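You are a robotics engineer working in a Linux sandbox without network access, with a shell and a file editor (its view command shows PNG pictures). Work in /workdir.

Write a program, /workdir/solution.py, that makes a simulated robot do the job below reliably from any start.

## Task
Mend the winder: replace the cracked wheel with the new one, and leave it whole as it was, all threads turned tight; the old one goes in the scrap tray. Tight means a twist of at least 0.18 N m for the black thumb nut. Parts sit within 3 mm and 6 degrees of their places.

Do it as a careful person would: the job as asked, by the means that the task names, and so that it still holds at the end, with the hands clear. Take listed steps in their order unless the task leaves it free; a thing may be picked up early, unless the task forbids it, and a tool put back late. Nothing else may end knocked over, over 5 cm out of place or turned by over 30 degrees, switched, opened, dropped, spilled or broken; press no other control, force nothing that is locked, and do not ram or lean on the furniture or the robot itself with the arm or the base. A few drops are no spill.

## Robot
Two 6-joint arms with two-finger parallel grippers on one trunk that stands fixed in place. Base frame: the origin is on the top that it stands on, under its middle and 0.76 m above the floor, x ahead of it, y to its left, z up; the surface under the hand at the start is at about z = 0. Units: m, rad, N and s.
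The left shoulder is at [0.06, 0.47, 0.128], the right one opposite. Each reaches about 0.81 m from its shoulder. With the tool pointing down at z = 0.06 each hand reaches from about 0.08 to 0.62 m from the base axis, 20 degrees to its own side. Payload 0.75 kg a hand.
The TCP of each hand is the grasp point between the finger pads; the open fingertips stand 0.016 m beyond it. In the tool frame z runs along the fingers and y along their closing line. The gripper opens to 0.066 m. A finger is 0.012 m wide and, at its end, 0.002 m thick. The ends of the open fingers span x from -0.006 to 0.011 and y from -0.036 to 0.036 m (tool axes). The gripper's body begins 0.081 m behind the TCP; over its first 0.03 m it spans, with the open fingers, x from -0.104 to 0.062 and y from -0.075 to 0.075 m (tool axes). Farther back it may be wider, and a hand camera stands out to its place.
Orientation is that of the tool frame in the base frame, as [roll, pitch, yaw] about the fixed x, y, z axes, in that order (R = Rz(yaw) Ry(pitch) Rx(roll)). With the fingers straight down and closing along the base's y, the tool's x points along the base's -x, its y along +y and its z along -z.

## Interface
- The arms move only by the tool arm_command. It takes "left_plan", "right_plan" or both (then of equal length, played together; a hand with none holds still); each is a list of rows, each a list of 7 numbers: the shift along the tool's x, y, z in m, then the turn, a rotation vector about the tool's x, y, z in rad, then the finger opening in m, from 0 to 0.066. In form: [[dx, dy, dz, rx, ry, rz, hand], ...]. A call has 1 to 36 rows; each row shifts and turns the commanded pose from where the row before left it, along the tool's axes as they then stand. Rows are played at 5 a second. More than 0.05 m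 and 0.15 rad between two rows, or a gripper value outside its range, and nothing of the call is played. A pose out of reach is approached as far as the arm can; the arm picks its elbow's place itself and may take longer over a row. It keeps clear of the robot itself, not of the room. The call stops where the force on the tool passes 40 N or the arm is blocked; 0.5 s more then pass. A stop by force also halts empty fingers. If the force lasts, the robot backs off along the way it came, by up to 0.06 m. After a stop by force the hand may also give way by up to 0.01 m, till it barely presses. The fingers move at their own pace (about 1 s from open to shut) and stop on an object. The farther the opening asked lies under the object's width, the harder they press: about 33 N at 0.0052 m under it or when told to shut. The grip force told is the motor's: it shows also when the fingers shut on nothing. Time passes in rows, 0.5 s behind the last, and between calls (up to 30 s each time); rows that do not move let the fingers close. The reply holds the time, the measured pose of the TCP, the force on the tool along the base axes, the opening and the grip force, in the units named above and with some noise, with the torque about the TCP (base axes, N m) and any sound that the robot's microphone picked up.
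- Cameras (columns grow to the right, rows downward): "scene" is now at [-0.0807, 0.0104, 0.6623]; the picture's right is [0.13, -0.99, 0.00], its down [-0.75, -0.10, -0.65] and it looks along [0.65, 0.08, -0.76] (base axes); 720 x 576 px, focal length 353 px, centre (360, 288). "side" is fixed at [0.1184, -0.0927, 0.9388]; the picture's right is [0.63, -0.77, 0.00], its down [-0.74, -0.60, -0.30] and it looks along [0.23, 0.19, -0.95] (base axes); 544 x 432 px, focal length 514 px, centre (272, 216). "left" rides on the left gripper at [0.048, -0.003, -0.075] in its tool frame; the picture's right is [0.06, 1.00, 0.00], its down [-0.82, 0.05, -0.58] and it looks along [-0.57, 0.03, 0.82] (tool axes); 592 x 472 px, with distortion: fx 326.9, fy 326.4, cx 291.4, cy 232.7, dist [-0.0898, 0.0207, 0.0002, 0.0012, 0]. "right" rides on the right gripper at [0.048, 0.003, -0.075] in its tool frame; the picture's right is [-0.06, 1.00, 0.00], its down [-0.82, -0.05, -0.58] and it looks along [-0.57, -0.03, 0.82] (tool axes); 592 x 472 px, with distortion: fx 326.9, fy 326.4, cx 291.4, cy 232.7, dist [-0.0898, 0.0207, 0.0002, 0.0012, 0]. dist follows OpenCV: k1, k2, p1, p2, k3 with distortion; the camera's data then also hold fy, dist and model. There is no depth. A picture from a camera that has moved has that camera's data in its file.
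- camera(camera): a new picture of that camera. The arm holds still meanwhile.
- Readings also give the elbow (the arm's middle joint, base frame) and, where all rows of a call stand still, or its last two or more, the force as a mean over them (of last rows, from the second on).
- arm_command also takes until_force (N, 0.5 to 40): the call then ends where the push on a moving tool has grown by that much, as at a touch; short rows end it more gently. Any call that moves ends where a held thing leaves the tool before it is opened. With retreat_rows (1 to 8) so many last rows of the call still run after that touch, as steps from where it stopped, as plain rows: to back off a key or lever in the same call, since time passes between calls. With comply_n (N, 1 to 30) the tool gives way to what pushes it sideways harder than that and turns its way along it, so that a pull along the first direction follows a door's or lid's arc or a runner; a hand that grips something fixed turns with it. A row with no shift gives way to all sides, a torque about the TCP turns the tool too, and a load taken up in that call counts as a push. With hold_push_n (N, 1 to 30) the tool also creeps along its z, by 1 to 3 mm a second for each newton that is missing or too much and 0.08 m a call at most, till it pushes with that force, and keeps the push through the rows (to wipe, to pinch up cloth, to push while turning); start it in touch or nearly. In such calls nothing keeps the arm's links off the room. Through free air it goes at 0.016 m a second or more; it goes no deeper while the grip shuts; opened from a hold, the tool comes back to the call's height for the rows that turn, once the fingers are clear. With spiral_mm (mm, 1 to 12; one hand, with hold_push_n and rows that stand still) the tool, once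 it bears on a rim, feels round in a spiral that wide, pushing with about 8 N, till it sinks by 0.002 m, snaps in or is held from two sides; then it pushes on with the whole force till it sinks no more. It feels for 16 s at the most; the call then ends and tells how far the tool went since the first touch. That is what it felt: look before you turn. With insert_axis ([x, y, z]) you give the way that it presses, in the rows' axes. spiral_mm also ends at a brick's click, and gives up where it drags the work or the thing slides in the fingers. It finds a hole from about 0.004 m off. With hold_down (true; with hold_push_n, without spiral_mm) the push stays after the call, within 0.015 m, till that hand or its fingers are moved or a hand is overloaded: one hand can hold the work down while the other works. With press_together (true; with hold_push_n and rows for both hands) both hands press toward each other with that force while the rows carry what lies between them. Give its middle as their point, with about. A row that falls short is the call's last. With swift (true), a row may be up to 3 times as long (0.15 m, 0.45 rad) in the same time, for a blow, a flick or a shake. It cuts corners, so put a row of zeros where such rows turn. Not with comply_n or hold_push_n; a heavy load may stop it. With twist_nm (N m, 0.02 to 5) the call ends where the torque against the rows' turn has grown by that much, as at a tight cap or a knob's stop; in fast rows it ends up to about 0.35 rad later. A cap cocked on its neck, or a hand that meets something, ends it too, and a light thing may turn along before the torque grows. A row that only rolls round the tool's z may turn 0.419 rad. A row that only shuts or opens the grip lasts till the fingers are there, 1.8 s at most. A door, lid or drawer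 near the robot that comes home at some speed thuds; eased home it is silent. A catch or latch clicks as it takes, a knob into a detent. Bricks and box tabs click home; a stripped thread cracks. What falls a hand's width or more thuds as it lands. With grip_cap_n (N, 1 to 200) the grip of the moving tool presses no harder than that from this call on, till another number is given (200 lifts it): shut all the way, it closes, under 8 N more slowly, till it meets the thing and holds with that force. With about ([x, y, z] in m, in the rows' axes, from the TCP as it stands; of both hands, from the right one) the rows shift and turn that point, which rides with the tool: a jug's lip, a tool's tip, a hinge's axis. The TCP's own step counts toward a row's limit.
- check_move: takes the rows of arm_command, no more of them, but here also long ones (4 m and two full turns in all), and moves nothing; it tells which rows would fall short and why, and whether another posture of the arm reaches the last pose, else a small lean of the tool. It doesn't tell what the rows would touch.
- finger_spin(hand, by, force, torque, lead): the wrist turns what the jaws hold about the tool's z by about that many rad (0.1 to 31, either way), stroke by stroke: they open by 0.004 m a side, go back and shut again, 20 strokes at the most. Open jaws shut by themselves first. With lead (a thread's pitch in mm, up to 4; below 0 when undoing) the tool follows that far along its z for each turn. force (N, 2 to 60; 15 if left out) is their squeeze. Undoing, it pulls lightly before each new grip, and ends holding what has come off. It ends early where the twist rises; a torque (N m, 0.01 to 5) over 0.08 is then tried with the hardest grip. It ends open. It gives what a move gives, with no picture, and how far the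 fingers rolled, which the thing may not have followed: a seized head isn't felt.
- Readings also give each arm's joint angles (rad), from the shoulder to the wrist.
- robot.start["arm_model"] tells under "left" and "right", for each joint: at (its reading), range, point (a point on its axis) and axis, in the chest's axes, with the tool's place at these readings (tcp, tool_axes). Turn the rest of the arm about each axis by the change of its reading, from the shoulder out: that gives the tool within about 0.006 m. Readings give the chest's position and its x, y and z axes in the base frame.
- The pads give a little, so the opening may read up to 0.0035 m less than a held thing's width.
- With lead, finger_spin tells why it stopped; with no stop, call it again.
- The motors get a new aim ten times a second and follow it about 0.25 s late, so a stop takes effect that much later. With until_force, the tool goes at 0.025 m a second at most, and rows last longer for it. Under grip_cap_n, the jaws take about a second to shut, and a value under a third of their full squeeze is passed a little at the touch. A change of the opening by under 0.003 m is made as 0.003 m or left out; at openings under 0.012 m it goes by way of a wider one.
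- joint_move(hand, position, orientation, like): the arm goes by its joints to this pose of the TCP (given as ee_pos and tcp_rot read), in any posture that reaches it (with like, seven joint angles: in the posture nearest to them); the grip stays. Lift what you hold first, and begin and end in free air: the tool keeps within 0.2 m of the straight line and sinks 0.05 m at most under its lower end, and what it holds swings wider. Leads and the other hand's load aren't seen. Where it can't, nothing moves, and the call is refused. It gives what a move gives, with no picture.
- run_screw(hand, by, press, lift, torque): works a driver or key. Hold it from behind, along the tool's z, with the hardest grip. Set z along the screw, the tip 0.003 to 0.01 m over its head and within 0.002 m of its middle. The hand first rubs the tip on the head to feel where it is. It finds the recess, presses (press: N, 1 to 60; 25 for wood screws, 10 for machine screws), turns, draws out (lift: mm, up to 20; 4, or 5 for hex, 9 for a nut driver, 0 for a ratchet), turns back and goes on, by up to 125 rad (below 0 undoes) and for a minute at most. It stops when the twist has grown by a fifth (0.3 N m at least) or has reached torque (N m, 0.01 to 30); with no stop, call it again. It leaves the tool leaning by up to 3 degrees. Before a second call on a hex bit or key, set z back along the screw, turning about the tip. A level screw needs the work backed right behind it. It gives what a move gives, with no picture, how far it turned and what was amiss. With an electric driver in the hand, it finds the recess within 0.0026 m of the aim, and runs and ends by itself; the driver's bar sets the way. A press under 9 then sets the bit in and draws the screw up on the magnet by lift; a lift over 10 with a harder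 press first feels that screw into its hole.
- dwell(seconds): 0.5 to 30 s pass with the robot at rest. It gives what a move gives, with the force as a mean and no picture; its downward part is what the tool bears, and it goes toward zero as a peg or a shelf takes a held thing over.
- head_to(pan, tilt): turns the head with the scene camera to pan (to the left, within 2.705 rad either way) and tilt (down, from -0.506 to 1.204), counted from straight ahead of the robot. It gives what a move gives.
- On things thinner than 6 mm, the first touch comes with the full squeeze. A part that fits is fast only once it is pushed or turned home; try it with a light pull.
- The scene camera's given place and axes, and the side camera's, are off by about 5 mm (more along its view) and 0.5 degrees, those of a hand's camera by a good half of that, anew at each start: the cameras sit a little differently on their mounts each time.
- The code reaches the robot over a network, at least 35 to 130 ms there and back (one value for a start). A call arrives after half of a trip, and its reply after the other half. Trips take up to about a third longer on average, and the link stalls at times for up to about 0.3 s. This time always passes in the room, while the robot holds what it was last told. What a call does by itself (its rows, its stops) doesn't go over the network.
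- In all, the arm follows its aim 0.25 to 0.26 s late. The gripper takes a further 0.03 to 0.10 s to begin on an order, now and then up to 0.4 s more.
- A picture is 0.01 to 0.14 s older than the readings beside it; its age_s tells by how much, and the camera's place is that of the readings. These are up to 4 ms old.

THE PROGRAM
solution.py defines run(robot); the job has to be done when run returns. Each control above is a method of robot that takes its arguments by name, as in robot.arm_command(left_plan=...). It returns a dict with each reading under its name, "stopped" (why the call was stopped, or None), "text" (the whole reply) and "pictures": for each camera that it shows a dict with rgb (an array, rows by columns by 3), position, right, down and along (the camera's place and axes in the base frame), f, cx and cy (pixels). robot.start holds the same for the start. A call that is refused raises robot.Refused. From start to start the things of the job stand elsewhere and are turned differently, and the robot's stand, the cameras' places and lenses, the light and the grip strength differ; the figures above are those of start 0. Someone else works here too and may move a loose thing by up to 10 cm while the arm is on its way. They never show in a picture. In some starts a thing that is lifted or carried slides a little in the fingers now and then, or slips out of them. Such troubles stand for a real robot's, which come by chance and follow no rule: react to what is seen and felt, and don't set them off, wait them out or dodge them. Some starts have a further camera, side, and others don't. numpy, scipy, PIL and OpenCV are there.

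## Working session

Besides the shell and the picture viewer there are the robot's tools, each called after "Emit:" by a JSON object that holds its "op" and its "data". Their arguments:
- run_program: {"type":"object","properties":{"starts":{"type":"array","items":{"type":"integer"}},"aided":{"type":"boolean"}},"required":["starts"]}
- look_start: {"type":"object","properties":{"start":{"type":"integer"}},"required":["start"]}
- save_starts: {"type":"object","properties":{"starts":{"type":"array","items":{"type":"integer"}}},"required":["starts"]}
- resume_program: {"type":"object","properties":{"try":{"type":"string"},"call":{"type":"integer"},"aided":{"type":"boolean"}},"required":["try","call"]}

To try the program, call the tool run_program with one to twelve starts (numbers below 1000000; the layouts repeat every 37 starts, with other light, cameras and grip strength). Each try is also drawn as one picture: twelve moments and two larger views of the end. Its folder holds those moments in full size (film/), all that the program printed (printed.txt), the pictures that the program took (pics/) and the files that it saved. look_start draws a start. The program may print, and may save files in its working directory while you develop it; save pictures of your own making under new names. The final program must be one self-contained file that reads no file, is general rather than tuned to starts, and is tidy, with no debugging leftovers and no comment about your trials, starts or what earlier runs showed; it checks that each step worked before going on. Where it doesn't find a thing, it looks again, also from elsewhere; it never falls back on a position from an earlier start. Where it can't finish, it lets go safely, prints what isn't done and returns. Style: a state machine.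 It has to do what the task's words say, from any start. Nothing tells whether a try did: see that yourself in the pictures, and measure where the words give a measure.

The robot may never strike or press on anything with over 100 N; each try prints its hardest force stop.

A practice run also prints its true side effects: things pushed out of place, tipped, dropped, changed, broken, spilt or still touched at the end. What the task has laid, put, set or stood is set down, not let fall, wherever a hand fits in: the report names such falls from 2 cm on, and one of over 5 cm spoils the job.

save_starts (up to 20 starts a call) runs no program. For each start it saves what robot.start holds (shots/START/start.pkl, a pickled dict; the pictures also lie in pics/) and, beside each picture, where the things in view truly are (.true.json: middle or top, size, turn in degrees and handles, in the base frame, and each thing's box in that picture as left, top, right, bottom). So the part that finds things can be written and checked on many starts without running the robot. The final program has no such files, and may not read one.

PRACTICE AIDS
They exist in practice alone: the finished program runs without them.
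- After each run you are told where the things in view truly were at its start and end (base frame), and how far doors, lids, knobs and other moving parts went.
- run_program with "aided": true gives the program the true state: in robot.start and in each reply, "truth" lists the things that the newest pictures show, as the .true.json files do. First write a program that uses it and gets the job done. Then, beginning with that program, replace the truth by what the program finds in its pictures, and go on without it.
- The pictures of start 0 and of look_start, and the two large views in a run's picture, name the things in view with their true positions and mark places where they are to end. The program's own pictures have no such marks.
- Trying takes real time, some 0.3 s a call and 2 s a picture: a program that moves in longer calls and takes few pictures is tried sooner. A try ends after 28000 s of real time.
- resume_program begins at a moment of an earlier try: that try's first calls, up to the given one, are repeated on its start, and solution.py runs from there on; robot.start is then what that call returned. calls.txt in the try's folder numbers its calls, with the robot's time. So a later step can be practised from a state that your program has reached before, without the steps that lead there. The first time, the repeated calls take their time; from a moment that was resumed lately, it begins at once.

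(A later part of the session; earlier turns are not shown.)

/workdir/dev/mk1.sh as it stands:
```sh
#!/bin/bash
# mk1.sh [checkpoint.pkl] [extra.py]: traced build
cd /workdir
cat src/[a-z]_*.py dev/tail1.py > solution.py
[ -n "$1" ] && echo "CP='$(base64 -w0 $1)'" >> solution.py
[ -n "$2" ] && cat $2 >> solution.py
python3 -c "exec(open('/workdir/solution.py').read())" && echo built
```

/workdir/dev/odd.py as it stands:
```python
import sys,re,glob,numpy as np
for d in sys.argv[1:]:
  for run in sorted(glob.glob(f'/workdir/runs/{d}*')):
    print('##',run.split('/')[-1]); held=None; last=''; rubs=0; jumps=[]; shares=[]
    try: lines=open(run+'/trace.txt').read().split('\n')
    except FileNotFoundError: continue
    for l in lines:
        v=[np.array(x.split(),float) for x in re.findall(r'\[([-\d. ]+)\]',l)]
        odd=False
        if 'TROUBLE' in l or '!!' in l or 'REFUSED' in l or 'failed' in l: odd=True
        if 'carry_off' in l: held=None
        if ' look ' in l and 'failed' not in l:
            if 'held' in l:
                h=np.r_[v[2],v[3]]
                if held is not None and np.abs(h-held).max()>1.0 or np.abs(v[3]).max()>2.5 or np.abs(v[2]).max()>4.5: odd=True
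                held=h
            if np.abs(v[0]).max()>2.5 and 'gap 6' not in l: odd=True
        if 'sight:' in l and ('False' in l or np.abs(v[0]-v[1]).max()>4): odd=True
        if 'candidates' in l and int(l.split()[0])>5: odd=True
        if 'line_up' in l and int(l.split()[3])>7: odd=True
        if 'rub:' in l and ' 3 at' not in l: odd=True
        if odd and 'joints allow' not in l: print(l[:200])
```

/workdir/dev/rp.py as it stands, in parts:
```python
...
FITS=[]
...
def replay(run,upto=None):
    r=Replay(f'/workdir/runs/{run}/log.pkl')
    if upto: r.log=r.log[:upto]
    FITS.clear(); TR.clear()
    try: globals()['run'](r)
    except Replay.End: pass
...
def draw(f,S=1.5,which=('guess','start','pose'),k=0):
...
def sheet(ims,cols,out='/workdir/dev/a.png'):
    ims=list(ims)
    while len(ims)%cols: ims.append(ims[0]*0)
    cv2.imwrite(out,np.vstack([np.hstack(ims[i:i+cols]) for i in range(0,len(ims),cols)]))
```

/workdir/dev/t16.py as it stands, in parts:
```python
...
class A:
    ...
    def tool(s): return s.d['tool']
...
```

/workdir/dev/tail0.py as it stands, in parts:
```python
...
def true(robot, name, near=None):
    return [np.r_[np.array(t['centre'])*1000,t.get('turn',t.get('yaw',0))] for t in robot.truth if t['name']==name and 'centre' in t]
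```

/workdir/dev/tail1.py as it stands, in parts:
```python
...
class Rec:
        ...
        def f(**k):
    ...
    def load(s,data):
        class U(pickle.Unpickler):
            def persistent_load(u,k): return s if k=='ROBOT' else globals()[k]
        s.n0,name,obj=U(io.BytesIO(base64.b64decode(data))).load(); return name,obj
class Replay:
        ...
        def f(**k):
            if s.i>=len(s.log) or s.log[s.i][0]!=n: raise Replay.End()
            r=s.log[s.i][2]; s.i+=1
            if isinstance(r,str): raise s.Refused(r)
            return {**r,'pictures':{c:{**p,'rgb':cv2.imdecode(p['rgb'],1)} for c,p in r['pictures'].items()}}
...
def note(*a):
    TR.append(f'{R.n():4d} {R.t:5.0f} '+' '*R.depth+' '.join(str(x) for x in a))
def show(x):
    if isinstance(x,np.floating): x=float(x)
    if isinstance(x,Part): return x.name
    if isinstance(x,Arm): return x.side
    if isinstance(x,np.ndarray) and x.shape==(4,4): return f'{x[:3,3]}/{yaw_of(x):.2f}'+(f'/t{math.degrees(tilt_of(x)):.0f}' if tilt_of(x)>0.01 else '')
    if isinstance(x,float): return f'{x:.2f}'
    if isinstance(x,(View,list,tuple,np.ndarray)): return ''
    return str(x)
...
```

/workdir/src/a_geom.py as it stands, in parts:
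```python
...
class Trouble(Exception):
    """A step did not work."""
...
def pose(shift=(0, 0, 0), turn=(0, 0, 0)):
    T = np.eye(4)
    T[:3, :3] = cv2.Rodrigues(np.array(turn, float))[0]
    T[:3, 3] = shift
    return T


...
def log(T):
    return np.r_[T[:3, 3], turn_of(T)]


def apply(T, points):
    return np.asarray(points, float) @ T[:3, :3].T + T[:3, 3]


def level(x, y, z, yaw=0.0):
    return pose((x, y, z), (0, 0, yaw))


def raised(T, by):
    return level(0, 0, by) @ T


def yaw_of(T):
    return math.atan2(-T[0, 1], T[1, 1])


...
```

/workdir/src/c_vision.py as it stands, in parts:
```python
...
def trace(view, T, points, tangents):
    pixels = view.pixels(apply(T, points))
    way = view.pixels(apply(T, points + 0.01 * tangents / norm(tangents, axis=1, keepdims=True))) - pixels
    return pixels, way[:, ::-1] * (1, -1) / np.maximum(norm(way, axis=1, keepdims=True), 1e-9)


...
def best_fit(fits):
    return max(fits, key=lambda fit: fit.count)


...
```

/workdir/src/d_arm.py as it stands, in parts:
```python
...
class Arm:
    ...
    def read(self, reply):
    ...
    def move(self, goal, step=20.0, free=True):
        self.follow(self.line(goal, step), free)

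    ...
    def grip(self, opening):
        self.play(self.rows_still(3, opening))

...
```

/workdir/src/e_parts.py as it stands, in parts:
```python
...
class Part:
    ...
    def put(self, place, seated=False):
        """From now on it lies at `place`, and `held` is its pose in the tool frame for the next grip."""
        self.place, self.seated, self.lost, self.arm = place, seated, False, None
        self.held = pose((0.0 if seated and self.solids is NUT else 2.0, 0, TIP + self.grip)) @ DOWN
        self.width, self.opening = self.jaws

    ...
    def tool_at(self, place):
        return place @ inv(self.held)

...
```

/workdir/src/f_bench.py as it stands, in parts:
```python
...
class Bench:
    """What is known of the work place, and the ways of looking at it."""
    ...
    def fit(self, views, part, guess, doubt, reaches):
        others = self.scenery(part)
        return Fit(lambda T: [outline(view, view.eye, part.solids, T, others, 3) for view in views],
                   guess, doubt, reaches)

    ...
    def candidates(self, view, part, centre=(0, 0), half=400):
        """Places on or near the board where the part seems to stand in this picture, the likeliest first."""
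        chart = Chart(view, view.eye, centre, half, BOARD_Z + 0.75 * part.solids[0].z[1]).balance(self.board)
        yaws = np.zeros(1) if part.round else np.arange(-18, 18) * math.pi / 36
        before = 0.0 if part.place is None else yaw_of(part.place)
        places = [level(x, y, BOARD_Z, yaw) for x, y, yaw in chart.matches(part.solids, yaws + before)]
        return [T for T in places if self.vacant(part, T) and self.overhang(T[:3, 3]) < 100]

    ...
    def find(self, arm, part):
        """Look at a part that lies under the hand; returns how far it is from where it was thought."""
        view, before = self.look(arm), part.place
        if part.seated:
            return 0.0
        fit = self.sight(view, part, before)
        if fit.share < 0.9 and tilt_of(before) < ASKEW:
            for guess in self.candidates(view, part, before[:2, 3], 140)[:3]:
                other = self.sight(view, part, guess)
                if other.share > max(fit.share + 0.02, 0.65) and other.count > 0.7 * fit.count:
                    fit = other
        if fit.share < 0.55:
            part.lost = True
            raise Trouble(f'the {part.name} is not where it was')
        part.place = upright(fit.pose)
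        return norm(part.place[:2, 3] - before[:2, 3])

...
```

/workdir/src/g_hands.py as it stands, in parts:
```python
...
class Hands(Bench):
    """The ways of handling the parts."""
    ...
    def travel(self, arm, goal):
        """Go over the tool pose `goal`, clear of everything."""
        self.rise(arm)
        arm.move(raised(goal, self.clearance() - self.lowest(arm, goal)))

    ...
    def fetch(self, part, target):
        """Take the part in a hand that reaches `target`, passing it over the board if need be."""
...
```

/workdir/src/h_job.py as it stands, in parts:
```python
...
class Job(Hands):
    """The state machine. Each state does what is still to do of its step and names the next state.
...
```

```bash
cd /workdir; sed -i "s/if 'sight:' in l and ('False' in l or np.abs(v\[0\]-v\[1\]).max()>4): odd=True/if 'sight:' in l and (float(re.search(r' (\\\\d\\\\.\\\\d\\\\d)\/',l).group(1))<0.62 or np.abs(v[0]-v[1]).max()>4): odd=True/; s/if 'candidates' in l and int(l.split()\[0\])>5: odd=True/if 'locate' in l or 'best_reach' in l: odd=True/" dev/odd.py; awk '/TROUBLE/{p=1} p{print} /scrap_wheel/{exit}' runs/021_start8/trace.txt | cut -c1-260 | head -90; python3 dev/odd.py 021_start2 021_start3 | cut -c1-170; grep -h "sight: scrap" runs/021*/trace.txt | cut -c1-120 | head -9
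```

```text
 163   324  TROUBLE in set_down the left arm was stopped: stopped in row 7 (left hand): the held thing left the tool; the commanded pose is now the measured one
 163   324 ===== recover
 164   326 ===== survey
 164   326 rest left
 166   334 rest right
 168   336 overview: 0.97/183 [306.3   0.7   2.4]/-0.00
 168   336 ===== search
 168   336 hunt bridge
 168   336  candidates: bridge ['[-86.  32.   9.]/-1.58']
 168   336  calibrate left
 170   345   look 0.78/277 0.78/277 0.78/277 0.78/277 jump [-4.4 -1.5  1.5] tip [-19.4  13.7 149.4] yaw 0.00 tilt 0.8 gap 66.1
 172   349   look 0.91/298 0.91/298 0.91/298 0.91/298 jump [-0.8  0.   0.3] tip [ -8.8   9.8 116.1] yaw -1.51 tilt 1.1 gap 66.1
 174   353   look 0.76/328 0.76/328 0.76/328 0.76/328 jump [ 0.  -0.1 -0.5] tip [ -1.2  -0.6 106.1] yaw -0.00 tilt 0.4 gap 66.1
 176   356  look 0.63/139 0.62/137 0.62/137 0.62/137 0.63/140 jump [ 0.7  0.4 -0.4] tip [-87.   30.5 121.4] yaw 0.92 tilt 0.4 gap 66.1
 178   360  look 0.75/192 jump [-0.2  0.   0.8] tip [-87.6  29.4 125.8] yaw -0.47 tilt 0.4 gap 66.1
 180   364  look 0.72/166 jump [-0.5 -0.2 -0.1] tip [-88.3  30.8 122.9] yaw -1.87 tilt 0.1 gap 66.1
 182   368  look 0.64/103 0.74/118 0.74/118 0.74/118 0.74/118 jump [-0.5  0.3  0. ] tip [-87.7  28.9 126.2] yaw 3.00 tilt 0.4 gap 66.1
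 182   368  locate: bridge round [-87.7  30.3] -> [-87.1  32.2   9. ]/1.57 :: 556 [-87.1  32.2   9. ]/1.57 149/178,169/174,153/181,159/171 | 451 [-86.6  32.2   9.5]/1.57/t5 164/178,141/175,152/181,121/171 | 406 [-85.6  32.1  15.3]/-1.57/t17 143/182,151/178,134
 182   368 ===== tidy
 182   368 ===== lift_bridge
 182   368 ===== scrap_wheel
## 021_start26
 141   277 sight: near nut 0.42/28 [-60.5 125.1   9. ]/1.58 from [-59.  126.9   9. ]/1.58
 141   277 sight: near nut 0.00/9 [ 39.2 154.4   9.1]/1.58 from [ 41.  148.9   9. ]/1.58
 223   422  look 0.72/105 jump [ 1.8  3.7 -0. ] tip [-86.   32.   85.6] yaw 1.57 tilt 0.3 gap 27.7
 225   425  sight: bridge 0.52/76 [-85.1  87.9   8.9]/1.58 from [-80.8  95.6   9. ]/1.47
 227   427  sight: bridge 0.00/0 [26.5 25.   9. ]/0.51 from [26.5 25.   9. ]/0.51
 247   467  sight: far nut 0.00/19 [ 57.  157.5   9.1]/1.57 from [ 59.6 154.4   9. ]/1.57
 247   467  sight: far nut 0.00/13 [ 57.8 221.6   9.1]/1.57 from [ 63.6 220.4   9. ]/1.57
 249   469  sight: far nut 0.00/15 [ 58.5 155.    9.1]/1.57 from [ 62.8 152.6   9. ]/1.57
 249   469  sight: far nut 0.00/14 [ 58.1 214.8   9.1]/1.57 from [ 64.8 214.6   9. ]/1.57
 254   477  sight: far nut 0.00/16 [ 58.3 155.6   9.2]/1.57 from [ 62.8 152.6   9. ]/1.57
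 254   477  sight: far nut 0.00/13 [ 57.4 213.8   9.2]/1.57 from [ 64.8 212.6   9. ]/1.57
 441   687  sight: near nut 0.00/18 [-60.6 124.7   8.9]/1.57 from [-58.9 126.4   9. ]/1.57
 443   689  sight: near nut 0.00/4 [ 29.9 144.4   9.2]/1.57 from [ 26.3 142.6   9. ]/1.57
 443   689  sight: near nut 0.42/28 [-62.5 126.4   8.8]/1.57 from [-59.7 126.6   9. ]/1.57
 445   691  sight: near nut 0.00/19 [ 22.9 143.4   9. ]/1.57 from [ 24.  142.4   9. ]/1.57
 445   691  sight: near nut 0.35/21 [-56.2 126.3   8.9]/1.57 from [-58.  126.4   9. ]/1.57
## 021_start28
  75   151 sight: far nut 0.41/24 [-59.  131.2   8.8]/1.57 from [-57.  128.4   9. ]/1.57
 214   401  sight: bridge 0.56/87 [-85.4  91.1   8.9]/1.60 from [-82.2  96.6   9. ]/1.48
 218   407  sight: bridge 0.54/85 [-85.4  91.3   9. ]/1.59 from [-80.9  96.2   9. ]/1.47
 237   446  sight: far nut 0.34/21 [-57.5 132.9   9. ]/1.57 from [-54.6 131.9   9. ]/1.57
 239   448  sight: far nut 0.38/23 [-59.  131.9   9. ]/1.57 from [-58.4 129.1   9. ]/1.57
 239   448  sight: far nut 0.00/17 [ 15.2 148.5   9.2]/1.57 from [ 13.6 143.1   9. ]/1.57
 242   451  sight: far nut 0.62/20 [ 17.1 148.4   9.2]/1.57 from [ 17.4 143.2   9. ]/1.57
 242   451  sight: far nut 0.00/17 [-59.6 130.7   8.8]/1.57 from [-56.6 129.2   9. ]/1.57
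## 021_start32
 137   282 sight: near nut 0.45/28 [-62.7 129.1   8.7]/1.57 from [-59.9 127.7   9. ]/1.57
 137   282 sight: near nut 0.00/6 [ 32.8 133.7   9. ]/1.57 from [ 32.1 135.7   9. ]/1.57
 156   314 sight: bridge 0.50/89 [-88.   90.5   9. ]/-1.57 from [-87.8  95.    9. ]/-1.57
 156   314 sight: bridge 0.35/69 [-88.6 -20.4   8.8]/-1.59 from [-87.8 -25.    9. ]/-1.57
 171   340 sight: scrap tray 0.46/101 [  9.1 199.1   9.2]/-1.58 from [ 13.4 197.7   9. ]/-1.58
 171   340 sight: scrap tray 0.00/14 [  9.1 121.6   8.9]/-1.57 from [ 11.4 121.7   9. ]/-1.58
 212   417  look 0.83/120 jump [ 2.6  3.4 -0.1] tip [-85.1  41.7  84.7] yaw 1.57 tilt 0.4 gap 27.7
 212   417  sight: bridge 0.61/123 [-85.7  34.2   8. ]/1.58 from [-87.8  34.9   8.2]/1.57
 212   417  sight: bridge 0.46/57 [-86.2  90.9   8.9]/1.57 from [-83.8  92.9   9. ]/1.48
 214   420  sight: bridge 0.45/74 [-85.4 -26.4   9.2]/1.56 from [-83.7 -25.8   9. ]/1.58
 214   420  sight: bridge 0.54/77 [-84.8  92.7   8.9]/1.56 from [-81.7  94.2   9. ]/1.49
 216   422  sight: bridge 0.56/86 [-85.9 -27.3   8.9]/1.56 from [-85.4 -25.6   9. ]/1.56
 216   422  sight: bridge 0.49/71 [-84.6  94.2   8.8]/1.56 from [-81.4  94.4   9. ]/1.47
 237   460   sight: bridge 0.38/72 [-0.9  1.2 52.8]/3.12 from [ 0.  0. 52.]/3.14
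 242   478  sight: far nut 0.47/24 [-57.4 126.8   8.9]/1.57 from [-58.6 128.6   9. ]/1.57
 242   478  sight: far nut 0.00/16 [ 71.6 218.    9. ]/1.57 from [ 71.4 218.6   9. ]/1.57
 244   480  sight: far nut 0.42/20 [ 62.8 156.6   9.2]/1.57 from [ 67.5 154.7   9. ]/1.57
 244   480  sight: far nut 0.00/12 [ 73.5 212.5   9.1]/1.57 from [ 67.5 210.7   9. ]/1.57
 248   486  sight: far nut 0.00/18 [ 65.4 157.8   9.1]/1.57 from [ 69.3 154.8   9. ]/1.57
 248   486  sight: far nut 0.00/16 [ 66.2 209.2   9. ]/1.57 from [ 69.3 208.8   9. ]/1.57
 428   696  sight: near nut 0.39/24 [-62.6 125.1   8.9]/1.57 from [-60.6 127.4   9. ]/1.57
 430   698  sight: near nut 0.00/17 [ 11.3 142.8   9.1]/1.57 from [  9.8 140.8   9. ]/1.57
 430   698  sight: near nut 0.37/26 [-62.4 127.6   9. ]/1.57 from [-60.2 126.8   9. ]/1.57
 432   700  sight: near nut 0.00/17 [ 21.7 145.8   9.3]/1.57 from [ 19.6 141.    9. ]/1.57
 432   700  sight: near nut 0.41/25 [-61.3 129.5   8.7]/1.57 from [-60.4 127.    9. ]/1.57
## 021_start33
  79   158 sight: far nut 0.00/12 [184.1  64.1   9.1]/0.78 from [181.8  62.1   9. ]/0.78
 146   290 sight: near nut 0.39/23 [-60.2 126.9   9. ]/1.57 from [-59.6 126.7   9. ]/1.57
 146   290 sight: near nut 0.00/5 [ 51.4 151.5   9.1]/1.57 from [ 50.4 148.7   9. ]/1.57
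 223   421  sight: bridge 0.00/0 [51.9  0.3  9. ]/3.05 from [51.9  0.3  9. ]/3.05
 226   425  sight: bridge 0.77/130 [-86.6 -25.2   9.1]/1.56 from [-85.3 -30.7   9. ]/1.57
 226   425  sight: bridge 0.54/81 [-85.6  89.6   8.8]/1.56 from [-83.3  95.3   9. ]/1.48
 228   427  sight: bridge 0.67/102 [-86.3 -27.    9.1]/1.57 from [-86.1 -31.6   9. ]/1.56
 228   427  sight: bridge 0.55/84 [-85.6  88.8   8.8]/1.56 from [-82.1  94.4   9. ]/1.47
 247   466  sight: far nut 0.00/14 [ 58.8 157.    9.1]/1.57 from [ 62.8 153.8   9. ]/1.57
 247   466  sight: far nut 0.00/10 [ 60.4 219.3   9.3]/1.57 from [ 66.8 215.8   9. ]/1.57
 249   468  sight: far nut 0.00/3 [189.5 147.    9.1]/1.57 from [188.7 144.1   9. ]/1.57
 249   468  sight: far nut 0.60/26 [ 60.2 154.6   9.1]/1.57 from [ 64.7 152.1   9. ]/1.57
 252   472  sight: far nut 0.00/4 [193.8 146.3   9.2]/1.57 from [190.8 144.1   9. ]/1.57
 252   472  sight: far nut 0.00/17 [ 61.5 155.7   9.1]/1.57 from [ 64.8 152.1   9. ]/1.57
 464   715  sight: near nut 0.52/31 [-63.1 126.8   8.9]/1.57 from [-59.6 126.3   9. ]/1.57
 466   717  sight: near nut 0.00/9 [ 26.9 153.5   9.1]/1.57 from [ 28.4 148.1   9. ]/1.57
 466   717  sight: near nut 0.39/26 [-63.8 127.6   8.7]/1.57 from [-59.6 126.1   9. ]/1.57
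 468   718  sight: near nut 0.00/14 [ 37.3 149.8   9.3]/1.57 from [ 34. 146.   9.]/1.57
 468   718  sight: near nut 0.52/31 [-59.4 126.5   9. ]/1.57 from [-58. 126.   9.]/1.57
 175   336 sight: scrap tray 0.90/149 [  4.3 193.7   8.1]/0.00 from [  2. 196.   9.]/-0.00
 175   336 sight: scrap tray 0.90/149 [  4.3 193.7   8.1]/0.00 from [  4. 194.   9.]/-0.00
 177   338 sight: scrap tray 0.89/186 [  4.2 194.1   8.2]/0.00 from [  4.3 193.7   8.1]/0.00
 177   338 sight: scrap tray 0.88/184 [  4.2 194.1   8.2]/0.00 from [  4.3 195.7   9. ]/0.00
 185   348 sight: scrap tray 0.90/199 [  4.3 194.    8.1]/0.00 from [  4.2 194.1   8.2]/0.00
 168   322 sight: scrap tray 0.94/155 [  4.1 194.1   7.3]/0.00 from [  2. 194.   9.]/-0.00
 170   324 sight: scrap tray 0.91/200 [  4.5 194.1   7.5]/0.00 from [  4.1 194.1   7.3]/0.00
 178   333 sight: scrap tray 0.91/210 [  4.7 193.9   7.5]/0.00 from [  4.5 194.1   7.5]/0.00
 169   338 sight: scrap tray 0.91/155 [  5.4 193.7   7.5]/-0.01 from [  4. 194.   9.]/-0.00
```

```bash
cd /workdir; python3 - <<'EOF'
p='src/f_bench.py'; s=open(p).read()
s=s.replace('''            for guess in self.candidates(view, part, before[:2, 3], 140)[:3]:
                other''','''            for guess in self.candidates(view, part, before[:2, 3], 140)[:3]:
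                if norm(guess[:2, 3] - fit.pose[:2, 3]) < 8:
                    break
                other''')
open(p,'w').write(s)
EOF
cat > dev/odd.py <<'EOF'
import sys,re,glob,numpy as np
for d in sys.argv[1:]:
  for run in sorted(glob.glob(f'/workdir/runs/{d}*')):
    held=None; W=[]; out=[]; prev=None
    try: lines=open(run+'/trace.txt').read().split('\n')
    except FileNotFoundError: continue
    for l in lines:
        v=[np.array(x.split(),float) for x in re.findall(r'\[([-\d. ]+)\]',l)]
        fs=[(float(a),int(b)) for a,b in re.findall(r' (\d\.\d\d)/(\d+)(?= )',l)]
        odd='TROUBLE' in l or '!!' in l or 'REFUSED' in l or 'failed' in l or 'locate:' in l or 'best_reach' in l
        if 'carry_off' in l: held=None
        if ' look ' in l and 'failed' not in l:
            if 'held' in l:
                h=np.r_[v[2],v[3]]
                if held is not None and np.abs(h-held).max()>2.5 or np.abs(v[2]).max()>5.5 or max(fs[:2])[0]<0.6: odd=True
                held=h; fs=fs[2:]
            W.append(max(fs))
            if np.abs(v[0]).max()>4 and 'gap 6' not in l: odd=True
        if 'sight:' in l:
            if prev!=l.split()[0] and (fs[0][0]<0.62 or np.abs(v[0]-v[1]).max()>4.5): odd=True
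            prev=l.split()[0]
        if 'line_up' in l and int(l.split()[3])>7: odd=True
        if 'rub:' in l and ' 3 at' not in l: odd=True
        if odd and 'joints allow' not in l: out.append(l[:200])
    W=np.array(W); W=W[W[:,1]>0]
    print('##',run.split('/')[-1],'winder shares',np.percentile(W[:,0],[0,5,50]).round(2),'counts',np.percentile(W[:,1],[0,50]))
    for l in out: print(l)
EOF
python3 dev/odd.py 021 | cut -c1-160
cd dev; cat > t24.py <<'EOF'
exec(open('rp.py').read())
replay('021_start8',183)
sheet([draw(best_fit([f for f in FITS if f.call==n and f.total>100 and len(f.edges)==1]),1.3,()) for n in (170,174,176,182)],2)
EOF
python3 t24.py
```

```text
## 021_start26 winder shares [0.5  0.72 0.92] counts [  5. 199.]
## 021_start28 winder shares [0.45 0.72 0.91] counts [  5. 232.]
## 021_start32 winder shares [0.66 0.73 0.88] counts [ 22. 187.]
 212   417  sight: bridge 0.61/123 [-85.7  34.2   8. ]/1.58 from [-87.8  34.9   8.2]/1.57
 237   460   sight: bridge 0.38/72 [-0.9  1.2 52.8]/3.12 from [ 0.  0. 52.]/3.14
## 021_start33 winder shares [0.5  0.74 0.93] counts [  6. 198.]
## 021_start8 winder shares [0.5  0.72 0.89] counts [  9.  227.5]
 163   324  !! arm_command stopped in row 7 (left hand): the held thing left the tool; the commanded pose is now the measured one ['stopped in row 7 (left hand)
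 163   324  TROUBLE in set_down the left arm was stopped: stopped in row 7 (left hand): the held thing left the tool; the commanded pose is now the measured one
 182   368  locate: bridge round [-87.7  30.3] -> [-87.1  32.2   9. ]/1.57 :: 556 [-87.1  32.2   9. ]/1.57 149/178,169/174,153/181,159/171 | 451 [-86.6  32.2   
 197   400 look 0.90/117 0.90/115 0.50/9 jump [0. 0. 0.] tip [  4.  193.2 105. ] yaw 0.78 tilt 0.7 gap 16.7 held [-0.3 -0.   3. ] [ 0.3 -0.4 -0. ]
Setback in lift_bridge: the left arm was stopped: stopped in row 7 (left hand): the held thing left the tool; the commanded pose is now the measured one.
```

View /workdir/dev/a.png

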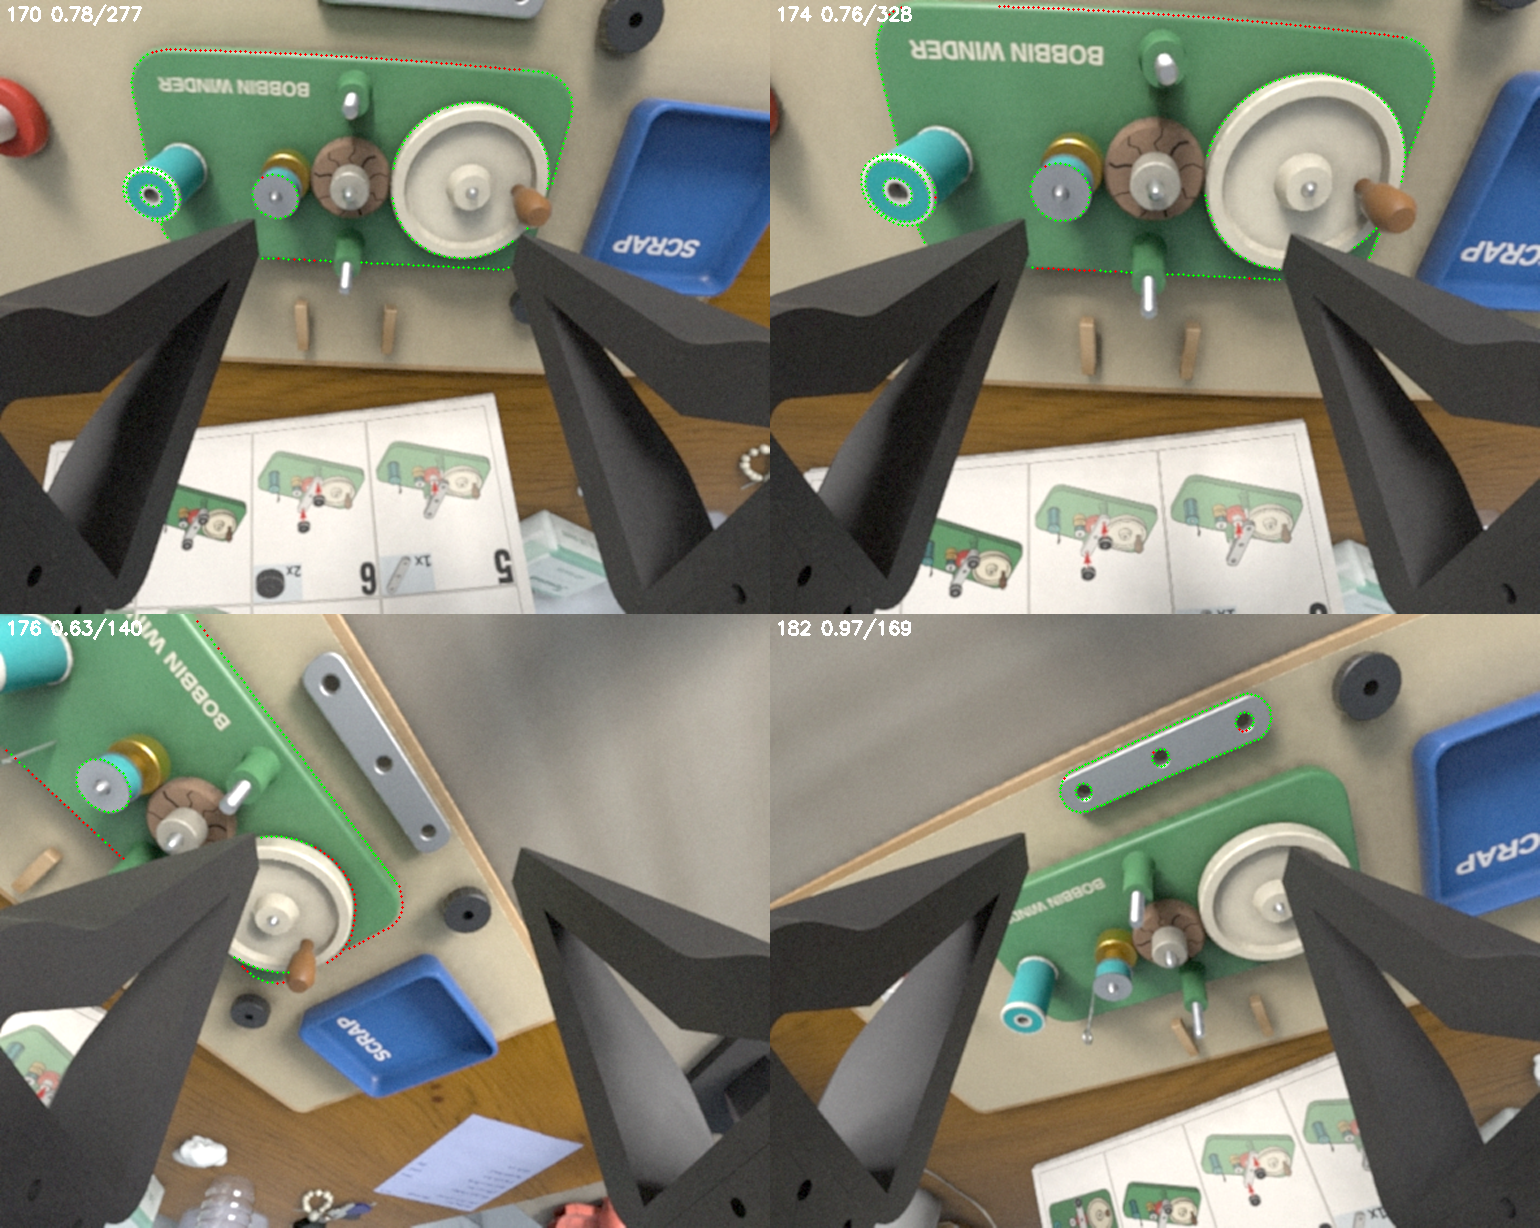

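```bash
cd /workdir; cat > dev/drop.py <<'EOF'

SETBACKS=100
NDROPS=6
class Drops:
    n=0; rng=None; dead=set(); fails=0
def fit_wheel(self):
    D=Drops
    if D.rng is None: D.rng=np.random.default_rng(int(abs(R.start['left_ee_pos'][0]*1e4))+int(abs(R.start['right_ee_pos'][1]*1e4))+SEED)
    D.fails=0
    note('STANDING',[(p.name,show(p.place),p.seated) for p in self.parts[1:]])
    pool=[p for p in [self.nuts[0],self.bridge,self.new,self.nuts[1]] if p.name not in D.dead and not p.seated and p.name in KINDS]
    if D.n>=NDROPS or not pool: return 'withdraw'
    part=pool[D.n%len(pool)]; D.n+=1
    u=D.rng.uniform(0,0.8); xy=part.seat[:2,3]+u*(part.place[:2,3]-part.seat[:2,3])+D.rng.normal(0,5,2)
    self.fetch(part,part.seat); arm=part.arm
    self.travel(arm,part.tool_at(level(*xy,0,yaw_of(part.pose())+D.rng.uniform(-.8,.8)*(not part.round))))
    if LEAN: arm.move(raised(arm.tool()@pose(turn=(0,D.rng.choice([-.5,.5]),0)),15))
    note('DROP',part.name,show(part.pose()))
    arm.grip(part.opening); arm.grip(0)
    raise Trouble('dropped '+part.name)
Job.fit_wheel=fit_wheel
_retr=Hands.retrieve
def retrieve(self,part):
    try: _retr(self,part)
    except Trouble:
        Drops.fails+=1
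        if Drops.fails>=3: Drops.dead.add(part.name); Drops.fails=0; note('DEAD',part.name)
        raise
Hands.retrieve=retrieve
_awk=Bench.awkward
Bench.awkward=lambda s,p: p.name not in Drops.dead and _awk(s,p)
_hunt=Hands.hunt
def hunt(self,part):
    try: _hunt(self,part)
    except Trouble:
        Drops.dead.add(part.name); part.put(level(500,500,0)); note('DEAD',part.name); raise
    key=part.name.split()[-1]
    for n,k,r in R.log[::-1][:8]:
        t=[x for x in r.get('truth',[]) if part.name in str(x.get('name')) or (key in('nut','bridge') and key in str(x.get('name')))] if isinstance(r,dict) else []
        w=[x for x in r.get('truth',[]) if 'spindle' in str(x.get('name'))] if isinstance(r,dict) else []
        if t and w:
            o=np.array(w[0]['middle'])*1000-(0,-33,46)
            note('TRUTH',part.name,'found middle',apply(part.place,(0,0,part.points[:,2].max()/2)),'true',[(np.array(x['middle'])*1000-o,np.array(x.get('size',0))*1000) for x in t]); break
Hands.hunt=hunt
KINDS=('far nut','near nut','bridge','new wheel'); SEED=0; LEAN=False
EOF
dev/mk1.sh "" dev/drop.py; python3 -c "
import json,glob
f=glob.glob('/workdir/shots/*/pics/*scene.true.json')[0]; d=json.load(open(f)); print(str(d)[:600])"
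```

```text
built
{'time_s': 0.0, 'things': [{'name': 'crank wheel', 'centre': [0.315, 0.061, 0.047], 'size': [0.08, 0.08, 0.041], 'yaw': -90.0, 'tilt': 0, 'foot_top_z': [0.026, 0.067], 'box': [323, 307, 355, 335]}, {'name': 'winder spindle', 'centre': [0.315, -0.033, 0.046], 'size': [0.024, 0.023, 0.04], 'yaw': -90.0, 'tilt': 0, 'foot_top_z': [0.026, 0.066], 'box': [371, 313, 381, 326]}, {'name': 'teal bobbin', 'centre': [0.315, -0.033, 0.056], 'size': [0.02, 0.019, 0.012], 'yaw': -90.0, 'tilt': 0, 'foot_top_z': [0.05, 0.062], 'box': [372, 311, 381, 320]}, {'name': 'teal cotton reel', 'centre': [0.315, -0.088,
```

Emit:
{"op": "run_program", "data": {"starts": [40,41], "aided": true}}

```text
start 40: the program crashed; ended at 422 s after 228 calls; force stops 0; side effects: none; picture: runs/022_start40/film.png
truly, at the start (base frame, m): crank wheel middle [0.315, 0.061, 0.047], turned -90.0 degrees; winder spindle middle [0.315, -0.033, 0.046], turned -90.0 degrees; teal bobbin middle [0.315, -0.033, 0.056], turned -90.0 degrees; teal cotton reel middle [0.315, -0.088, 0.046], turned -90.0 degrees; new wheel middle [0.295, -0.185, 0.022], turned -90.0 degrees; steel bridge middle [0.315, 0.0, 0.056], turned -90.0 degrees; black thumb nut middle [0.274, 0.0, 0.067], turned -90.0 degrees; black thumb nut middle [0.356, 0.0, 0.067], turned -90.0 degrees; cracked wheel middle [0.315, 0.0, 0.039], turned -90.0 degrees; scrap tray top [0.32, 0.195, 0.013], turned -90.0 degrees; scrap tray middle [0.32, 0.195, 0.02], turned -90.0 degrees; bobbin winder middle [0.315, 0.0, 0.042], turned -90.0 degrees; beige work board middle [0.34, 0.0, 0.012], turned -90.0 degrees; sewing thread middle [0.263, -0.217, 0.0]; leaflet middle [0.624, -0.054, 0.133], turned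 -99.0 degrees; wrist strap middle [0.276, -0.43, 0.002]
truly, at the end (base frame, m): crank wheel middle [0.314, 0.063, 0.047], turned -90.0 degrees; winder spindle middle [0.314, -0.031, 0.046], turned -90.0 degrees; teal bobbin middle [0.314, -0.031, 0.056], turned -90.0 degrees; teal cotton reel middle [0.315, -0.086, 0.046], turned -90.0 degrees; new wheel middle [0.295, -0.185, 0.022], turned -90.0 degrees; steel bridge middle [0.225, 0.034, 0.013], turned -180.0 degrees; black thumb nut middle [0.235, 0.127, 0.016], turned -14.0 degrees; black thumb nut middle [0.415, 0.074, 0.016], turned -130.0 degrees; cracked wheel middle [0.314, 0.196, 0.026], turned 45.0 degrees; scrap tray top [0.32, 0.195, 0.013], turned -90.0 degrees; bobbin winder middle [0.314, 0.002, 0.042], turned -90.0 degrees; beige work board middle [0.34, 0.0, 0.012], turned -90.0 degrees; scrap tray middle [0.32, 0.195, 0.02], turned -90.0 degrees; wrist strap middle [0.276, -0.43, 0.002]; charging cable plug middle [0.325, -0.448, 0.003], turned -54.0 degrees; sewing thread middle [0.263, -0.217, 0.0]
Setback in fit_wheel: dropped far nut.
Traceback (most recent call last):
  File "solution.py", line 1855, in run
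    else: _run(R)
          ~~~~^^^
  File "solution.py", line 1730, in run
    Job(robot).run()
    ~~~~~~~~~~~~~~^^
  File "solution.py", line 1558, in run
    state = self.attempt(getattr(self, state)) or ('recover' if self.setbacks <= SETBACKS else 'give_up')
            ~~~~~~~~~~~~^^^^^^^^^^^^^^^^^^^^^^
  File "solution.py", line 1562, in attempt
    return action(*arguments)
  File "solution.py", line 1842, in g
    R.dump(name,self); note('=====',name); return f(self)
                                                  ~^^^^^^
  File "solution.py", line 1601, in search
    self.hunt(part)
    ~~~~~~~~~^^^^^^
  File "solution.py", line 1901, in hunt
    o=np.array(w[0]['middle'])*1000-(0,-33,46)
               ~~~~^^^^^^^^^^
KeyError: 'middle'

start 41: the program crashed; ended at 430 s after 218 calls; force stops 0; side effects: none; picture: runs/022_start41/film.png
truly, at the start (base frame, m): crank wheel middle [0.315, 0.061, 0.047], turned -90.0 degrees; winder spindle middle [0.315, -0.033, 0.046], turned -90.0 degrees; teal bobbin middle [0.315, -0.033, 0.056], turned -90.0 degrees; teal cotton reel middle [0.315, -0.088, 0.046], turned -90.0 degrees; new wheel middle [0.295, -0.185, 0.022], turned -90.0 degrees; steel bridge middle [0.315, 0.0, 0.056], turned -90.0 degrees; black thumb nut middle [0.274, 0.0, 0.067], turned -90.0 degrees; black thumb nut middle [0.356, 0.0, 0.067], turned -90.0 degrees; cracked wheel middle [0.315, 0.0, 0.039], turned -90.0 degrees; scrap tray top [0.32, 0.195, 0.013], turned -90.0 degrees; scrap tray middle [0.32, 0.195, 0.02], turned -90.0 degrees; bobbin winder middle [0.315, 0.0, 0.042], turned -90.0 degrees; beige work board middle [0.34, 0.0, 0.012], turned -90.0 degrees; leaflet middle [0.645, -0.076, 0.133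], turned -102.0 degrees; crumpled tissue middle [0.618, 0.271, 0.008], its own corners [[0.61, 0.295, 0.0], [0.6, 0.259, 0.0], [0.626, 0.251, 0.0], [0.641, 0.287, 0.0]], 56% lying open; wrist strap middle [0.276, -0.43, 0.002]
truly, at the end (base frame, m): crank wheel middle [0.314, 0.062, 0.047], turned -90.0 degrees; winder spindle middle [0.315, -0.032, 0.046], turned -90.0 degrees; teal bobbin middle [0.315, -0.032, 0.056], turned -90.0 degrees; teal cotton reel middle [0.315, -0.087, 0.046], turned -90.0 degrees; new wheel middle [0.295, -0.185, 0.022], turned -90.0 degrees; steel bridge middle [0.227, 0.037, 0.013], turned -180.0 degrees; black thumb nut middle [0.232, 0.129, 0.016], turned 53.0 degrees; black thumb nut middle [0.404, 0.054, 0.016], turned -70.0 degrees; cracked wheel middle [0.314, 0.197, 0.026], turned 45.0 degrees; scrap tray top [0.319, 0.196, 0.013], turned -90.0 degrees; bobbin winder middle [0.314, 0.001, 0.042], turned -90.0 degrees; beige work board middle [0.34, 0.0, 0.012], turned -90.0 degrees; scrap tray middle [0.319, 0.196, 0.02], turned -90.0 degrees; wrist strap middle [0.276, -0.43, 0.002]; charging cable plug middle [0.325, -0.448, 0.003], turned -54.0 degrees; leaflet middle [0.645, -0.076, 0.133], turned -102.0 degrees
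Setback in fit_wheel: dropped far nut.
Traceback (most recent call last):
  File "solution.py", line 1855, in run
    else: _run(R)
          ~~~~^^^
  File "solution.py", line 1730, in run
    Job(robot).run()
    ~~~~~~~~~~~~~~^^
  File "solution.py", line 1558, in run
    state = self.attempt(getattr(self, state)) or ('recover' if self.setbacks <= SETBACKS else 'give_up')
            ~~~~~~~~~~~~^^^^^^^^^^^^^^^^^^^^^^
  File "solution.py", line 1562, in attempt
    return action(*arguments)
  File "solution.py", line 1842, in g
    R.dump(name,self); note('=====',name); return f(self)
                                                  ~^^^^^^
  File "solution.py", line 1601, in search
    self.hunt(part)
    ~~~~~~~~~^^^^^^
  File "solution.py", line 1901, in hunt
    o=np.array(w[0]['middle'])*1000-(0,-33,46)
               ~~~~^^^^^^^^^^
KeyError: 'middle'
```

```bash
cd /workdir; sed -i "s/w\[0\]\['middle'\]/w[0]['centre']/; s/(np.array(x\['middle'\])\*1000-o,np.array(x.get('size',0))\*1000)/(np.array(x['centre'])*1000-o,x.get('tilt'))/; s/NDROPS=6/NDROPS=10/" dev/drop.py; dev/mk1.sh "" dev/drop.py
```

```text
built
```

Emit:
{"op": "run_program", "data": {"starts": [40,41], "aided": true}}

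```text
start 40: the program ran to its end; ended at 1406 s after 637 calls; force stops 3, the hardest at 58 N; side effects: none; picture: runs/023_start40/film.png
truly, at the start (base frame, m): crank wheel middle [0.315, 0.061, 0.047], turned -90.0 degrees; winder spindle middle [0.315, -0.033, 0.046], turned -90.0 degrees; teal bobbin middle [0.315, -0.033, 0.056], turned -90.0 degrees; teal cotton reel middle [0.315, -0.088, 0.046], turned -90.0 degrees; new wheel middle [0.295, -0.185, 0.022], turned -90.0 degrees; steel bridge middle [0.315, 0.0, 0.056], turned -90.0 degrees; black thumb nut middle [0.274, 0.0, 0.067], turned -90.0 degrees; black thumb nut middle [0.356, 0.0, 0.067], turned -90.0 degrees; cracked wheel middle [0.315, 0.0, 0.039], turned -90.0 degrees; scrap tray top [0.32, 0.195, 0.013], turned -90.0 degrees; scrap tray middle [0.32, 0.195, 0.02], turned -90.0 degrees; bobbin winder middle [0.315, 0.0, 0.042], turned -90.0 degrees; beige work board middle [0.34, 0.0, 0.012], turned -90.0 degrees; sewing thread middle [0.263, -0.217, 0.0]; leaflet middle [0.624, -0.054, 0.133], turned -99.0 degrees; wrist strap middle [0.276, -0.43, 0.002]
truly, at the end (base frame, m): crank wheel middle [0.314, 0.063, 0.047], turned -90.0 degrees; winder spindle middle [0.314, -0.031, 0.046], turned -90.0 degrees; teal bobbin middle [0.314, -0.031, 0.056], turned -90.0 degrees; teal cotton reel middle [0.314, -0.086, 0.046], turned -90.0 degrees; new wheel middle [0.377, -0.17, 0.022], turned 0.0 degrees; steel bridge middle [0.225, 0.031, 0.013], turned 180.0 degrees; black thumb nut middle [0.233, 0.13, 0.016], turned -7.0 degrees; black thumb nut middle [0.397, 0.123, 0.016], turned -65.0 degrees; cracked wheel middle [0.316, 0.196, 0.026], turned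 45.0 degrees; scrap tray top [0.32, 0.195, 0.013], turned -90.0 degrees; scrap tray middle [0.32, 0.195, 0.02], turned -90.0 degrees; handwritten list middle [0.394, 0.477, 0.0], its own corners [[0.267, 0.491, 0.0], [0.338, 0.362, 0.0], [0.522, 0.462, 0.0], [0.451, 0.592, 0.0]], 100% lying open; bobbin winder middle [0.314, 0.002, 0.042], turned -90.0 degrees; blue door tag middle [0.571, 0.494, 0.004], turned to -0.0 degrees (shut -35.0, open 35.0); red t-shirt middle [0.286, 0.751, 0.032], its own corners (two of the hem, then the upper outer ends) [[0.207, 0.746, 0.001], [0.279, 0.754, 0.001], [0.335, 0.652, 0.001], [0.231, 0.827, 0.001]], the middle of its top edge [0.37, 0.728, 0.005], 20% lying open; beige work board middle [0.34, 0.0, 0.012], turned -90.0 degrees
truly, parts that move: blue door tag turns from -35 (shut) to 35 (open) degrees: -0 at the start, -0 to -0 on the way, -0 at the end; clip jaw turns from -18 (shut) to 28 (open) degrees: 1.9 at the start, 1.9 to 1.9 on the way, 1.9 at the end
vey: a pose is out of reach.
Setback in survey: a pose is out of reach.
Setback in survey: a pose is out of reach.
Setback in survey: a pose is out of reach.
Setback in survey: a pose is out of reach.
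Setback in survey: a pose is out of reach.
Setback in survey: a pose is out of reach.
Setback in survey: a pose is out of reach.
Setback in survey: a pose is out of reach.
Setback in survey: a pose is out of reach.
Setback in survey: a pose is out of reach.
Setback in survey: a pose is out of reach.
Setback in survey: a pose is out of reach.
Setback in survey: a pose is out of reach.
Setback in survey: a pose is out of reach.
Setback in survey: a pose is out of reach.
Setback in survey: a pose is out of reach.
Setback in survey: a pose is out of reach.
Setback in survey: a pose is out of reach.
Setback in survey: a pose is out of reach.
Setback in survey: a pose is out of reach.
Setback in survey: a pose is out of reach.
Setback in survey: a pose is out of reach.
Setback in survey: a pose is out of reach.
Setback in survey: a pose is out of reach.
Setback in survey: a pose is out of reach.
Setback in survey: a pose is out of reach.
Setback in survey: a pose is out of reach.
Setback in survey: a pose is out of reach.
Setback in survey: a pose is out of reach.
Setback in survey: a pose is out of reach.
Setback in survey: a pose is out of reach.
Setback in survey: a pose is out of reach.
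Setback in survey: a pose is out of reach.
Setback in survey: a pose is out of reach.
Setback in survey: a pose is out of reach.
Setback in survey: a pose is out of reach.
Setback in survey: a pose is out of reach.
Setback in survey: a pose is out of reach.
Setback in survey: a pose is out of reach.
Setback in survey: a pose is out of reach.
Setback in survey: a pose is out of reach.
Setback in survey: a pose is out of reach.
Setback in survey: a pose is out of reach.
Setback in survey: a pose is out of reach.
Setback in survey: a pose is out of reach.
Setback in survey: a pose is out of reach.
Setback in survey: a pose is out of reach.
Setback in survey: a pose is out of reach.
Setback in survey: a pose is out of reach.
Setback in survey: a pose is out of reach.
Setback in survey: a pose is out of reach.
Setback in survey: a pose is out of reach.
Setback in survey: a pose is out of reach.
Setback in g: a pose is out of reach.
Not done: putting the cracked wheel in the scrap tray, fitting the new wheel, putting the bridge back, tightening the thumb nuts, drawing the hands back.

start 41: the program ran to its end; ended at 1486 s after 650 calls; force stops 0; side effects: none; picture: runs/023_start41/film.png
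truly, at the start (base frame, m): crank wheel middle [0.315, 0.061, 0.047], turned -90.0 degrees; winder spindle middle [0.315, -0.033, 0.046], turned -90.0 degrees; teal bobbin middle [0.315, -0.033, 0.056], turned -90.0 degrees; teal cotton reel middle [0.315, -0.088, 0.046], turned -90.0 degrees; new wheel middle [0.295, -0.185, 0.022], turned -90.0 degrees; steel bridge middle [0.315, 0.0, 0.056], turned -90.0 degrees; black thumb nut middle [0.274, 0.0, 0.067], turned -90.0 degrees; black thumb nut middle [0.356, 0.0, 0.067], turned -90.0 degrees; cracked wheel middle [0.315, 0.0, 0.039], turned -90.0 degrees; scrap tray top [0.32, 0.195, 0.013], turned -90.0 degrees; scrap tray middle [0.32, 0.195, 0.02], turned -90.0 degrees; bobbin winder middle [0.315, 0.0, 0.042], turned -90.0 degrees; beige work board middle [0.34, 0.0, 0.012], turned -90.0 degrees; leaflet middle [0.645, -0.076, 0.133], turned -102.0 degrees; crumpled tissue middle [0.618, 0.271, 0.008], its own corners [[0.61, 0.295, 0.0], [0.6, 0.259, 0.0], [0.626, 0.251, 0.0], [0.641, 0.287, 0.0]], 56% lying open; wrist strap middle [0.276, -0.43, 0.002]
truly, at the end (base frame, m): crank wheel middle [0.313, 0.063, 0.047], turned -90.0 degrees; winder spindle middle [0.314, -0.03, 0.046], turned -90.0 degrees; teal bobbin middle [0.314, -0.03, 0.056], turned -92.0 degrees; teal cotton reel middle [0.314, -0.086, 0.046], turned -90.0 degrees; new wheel middle [0.214, -0.078, 0.022], turned -155.0 degrees; steel bridge middle [0.24, 0.027, 0.013], turned -175.0 degrees; black thumb nut middle [0.244, 0.09, 0.022], turned 20.0 degrees; black thumb nut middle [0.37, 0.125, 0.016], turned -105.0 degrees; cracked wheel middle [0.311, 0.198, 0.026], turned 46.0 degrees; scrap tray top [0.317, 0.2, 0.013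], turned -89.0 degrees; wrist strap middle [0.276, -0.43, 0.002]; charging cable plug middle [0.325, -0.448, 0.003], turned -54.0 degrees; scrap tray middle [0.317, 0.2, 0.02], turned -89.0 degrees; power bank middle [0.361, -0.515, 0.012], turned -101.0 degrees; handwritten list middle [0.394, 0.477, 0.0], its own corners [[0.267, 0.491, 0.0], [0.338, 0.362, 0.0], [0.522, 0.462, 0.0], [0.451, 0.592, 0.0]], 100% lying open; charging cable middle [0.465, -0.509, 0.014]
truly, parts that move: blue door tag turns from -35 (shut) to 35 (open) degrees: -0 at the start, -0 to -0 on the way, -0 at the end
Setback in fit_wheel: dropped far nut.
Setback in tidy: the winder is not where it was.
Setback in tidy: no hand can take the far nut as it lies.
Setback in tidy: a pose is out of reach.
Setback in fit_wheel: dropped new wheel.
Setback in search: the new wheel is not to be seen.
Setback in fit_wheel: dropped bridge.
Setback in tidy: no hand can take the bridge as it lies.
Setback in tidy: no hand can take the bridge as it lies.
Setback in tidy: no hand can take the bridge as it lies.
Setback in fit_wheel: dropped near nut.
Setback in search: the near nut is not to be seen.
The winder is mended and the cracked wheel lies in the scrap tray.
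```

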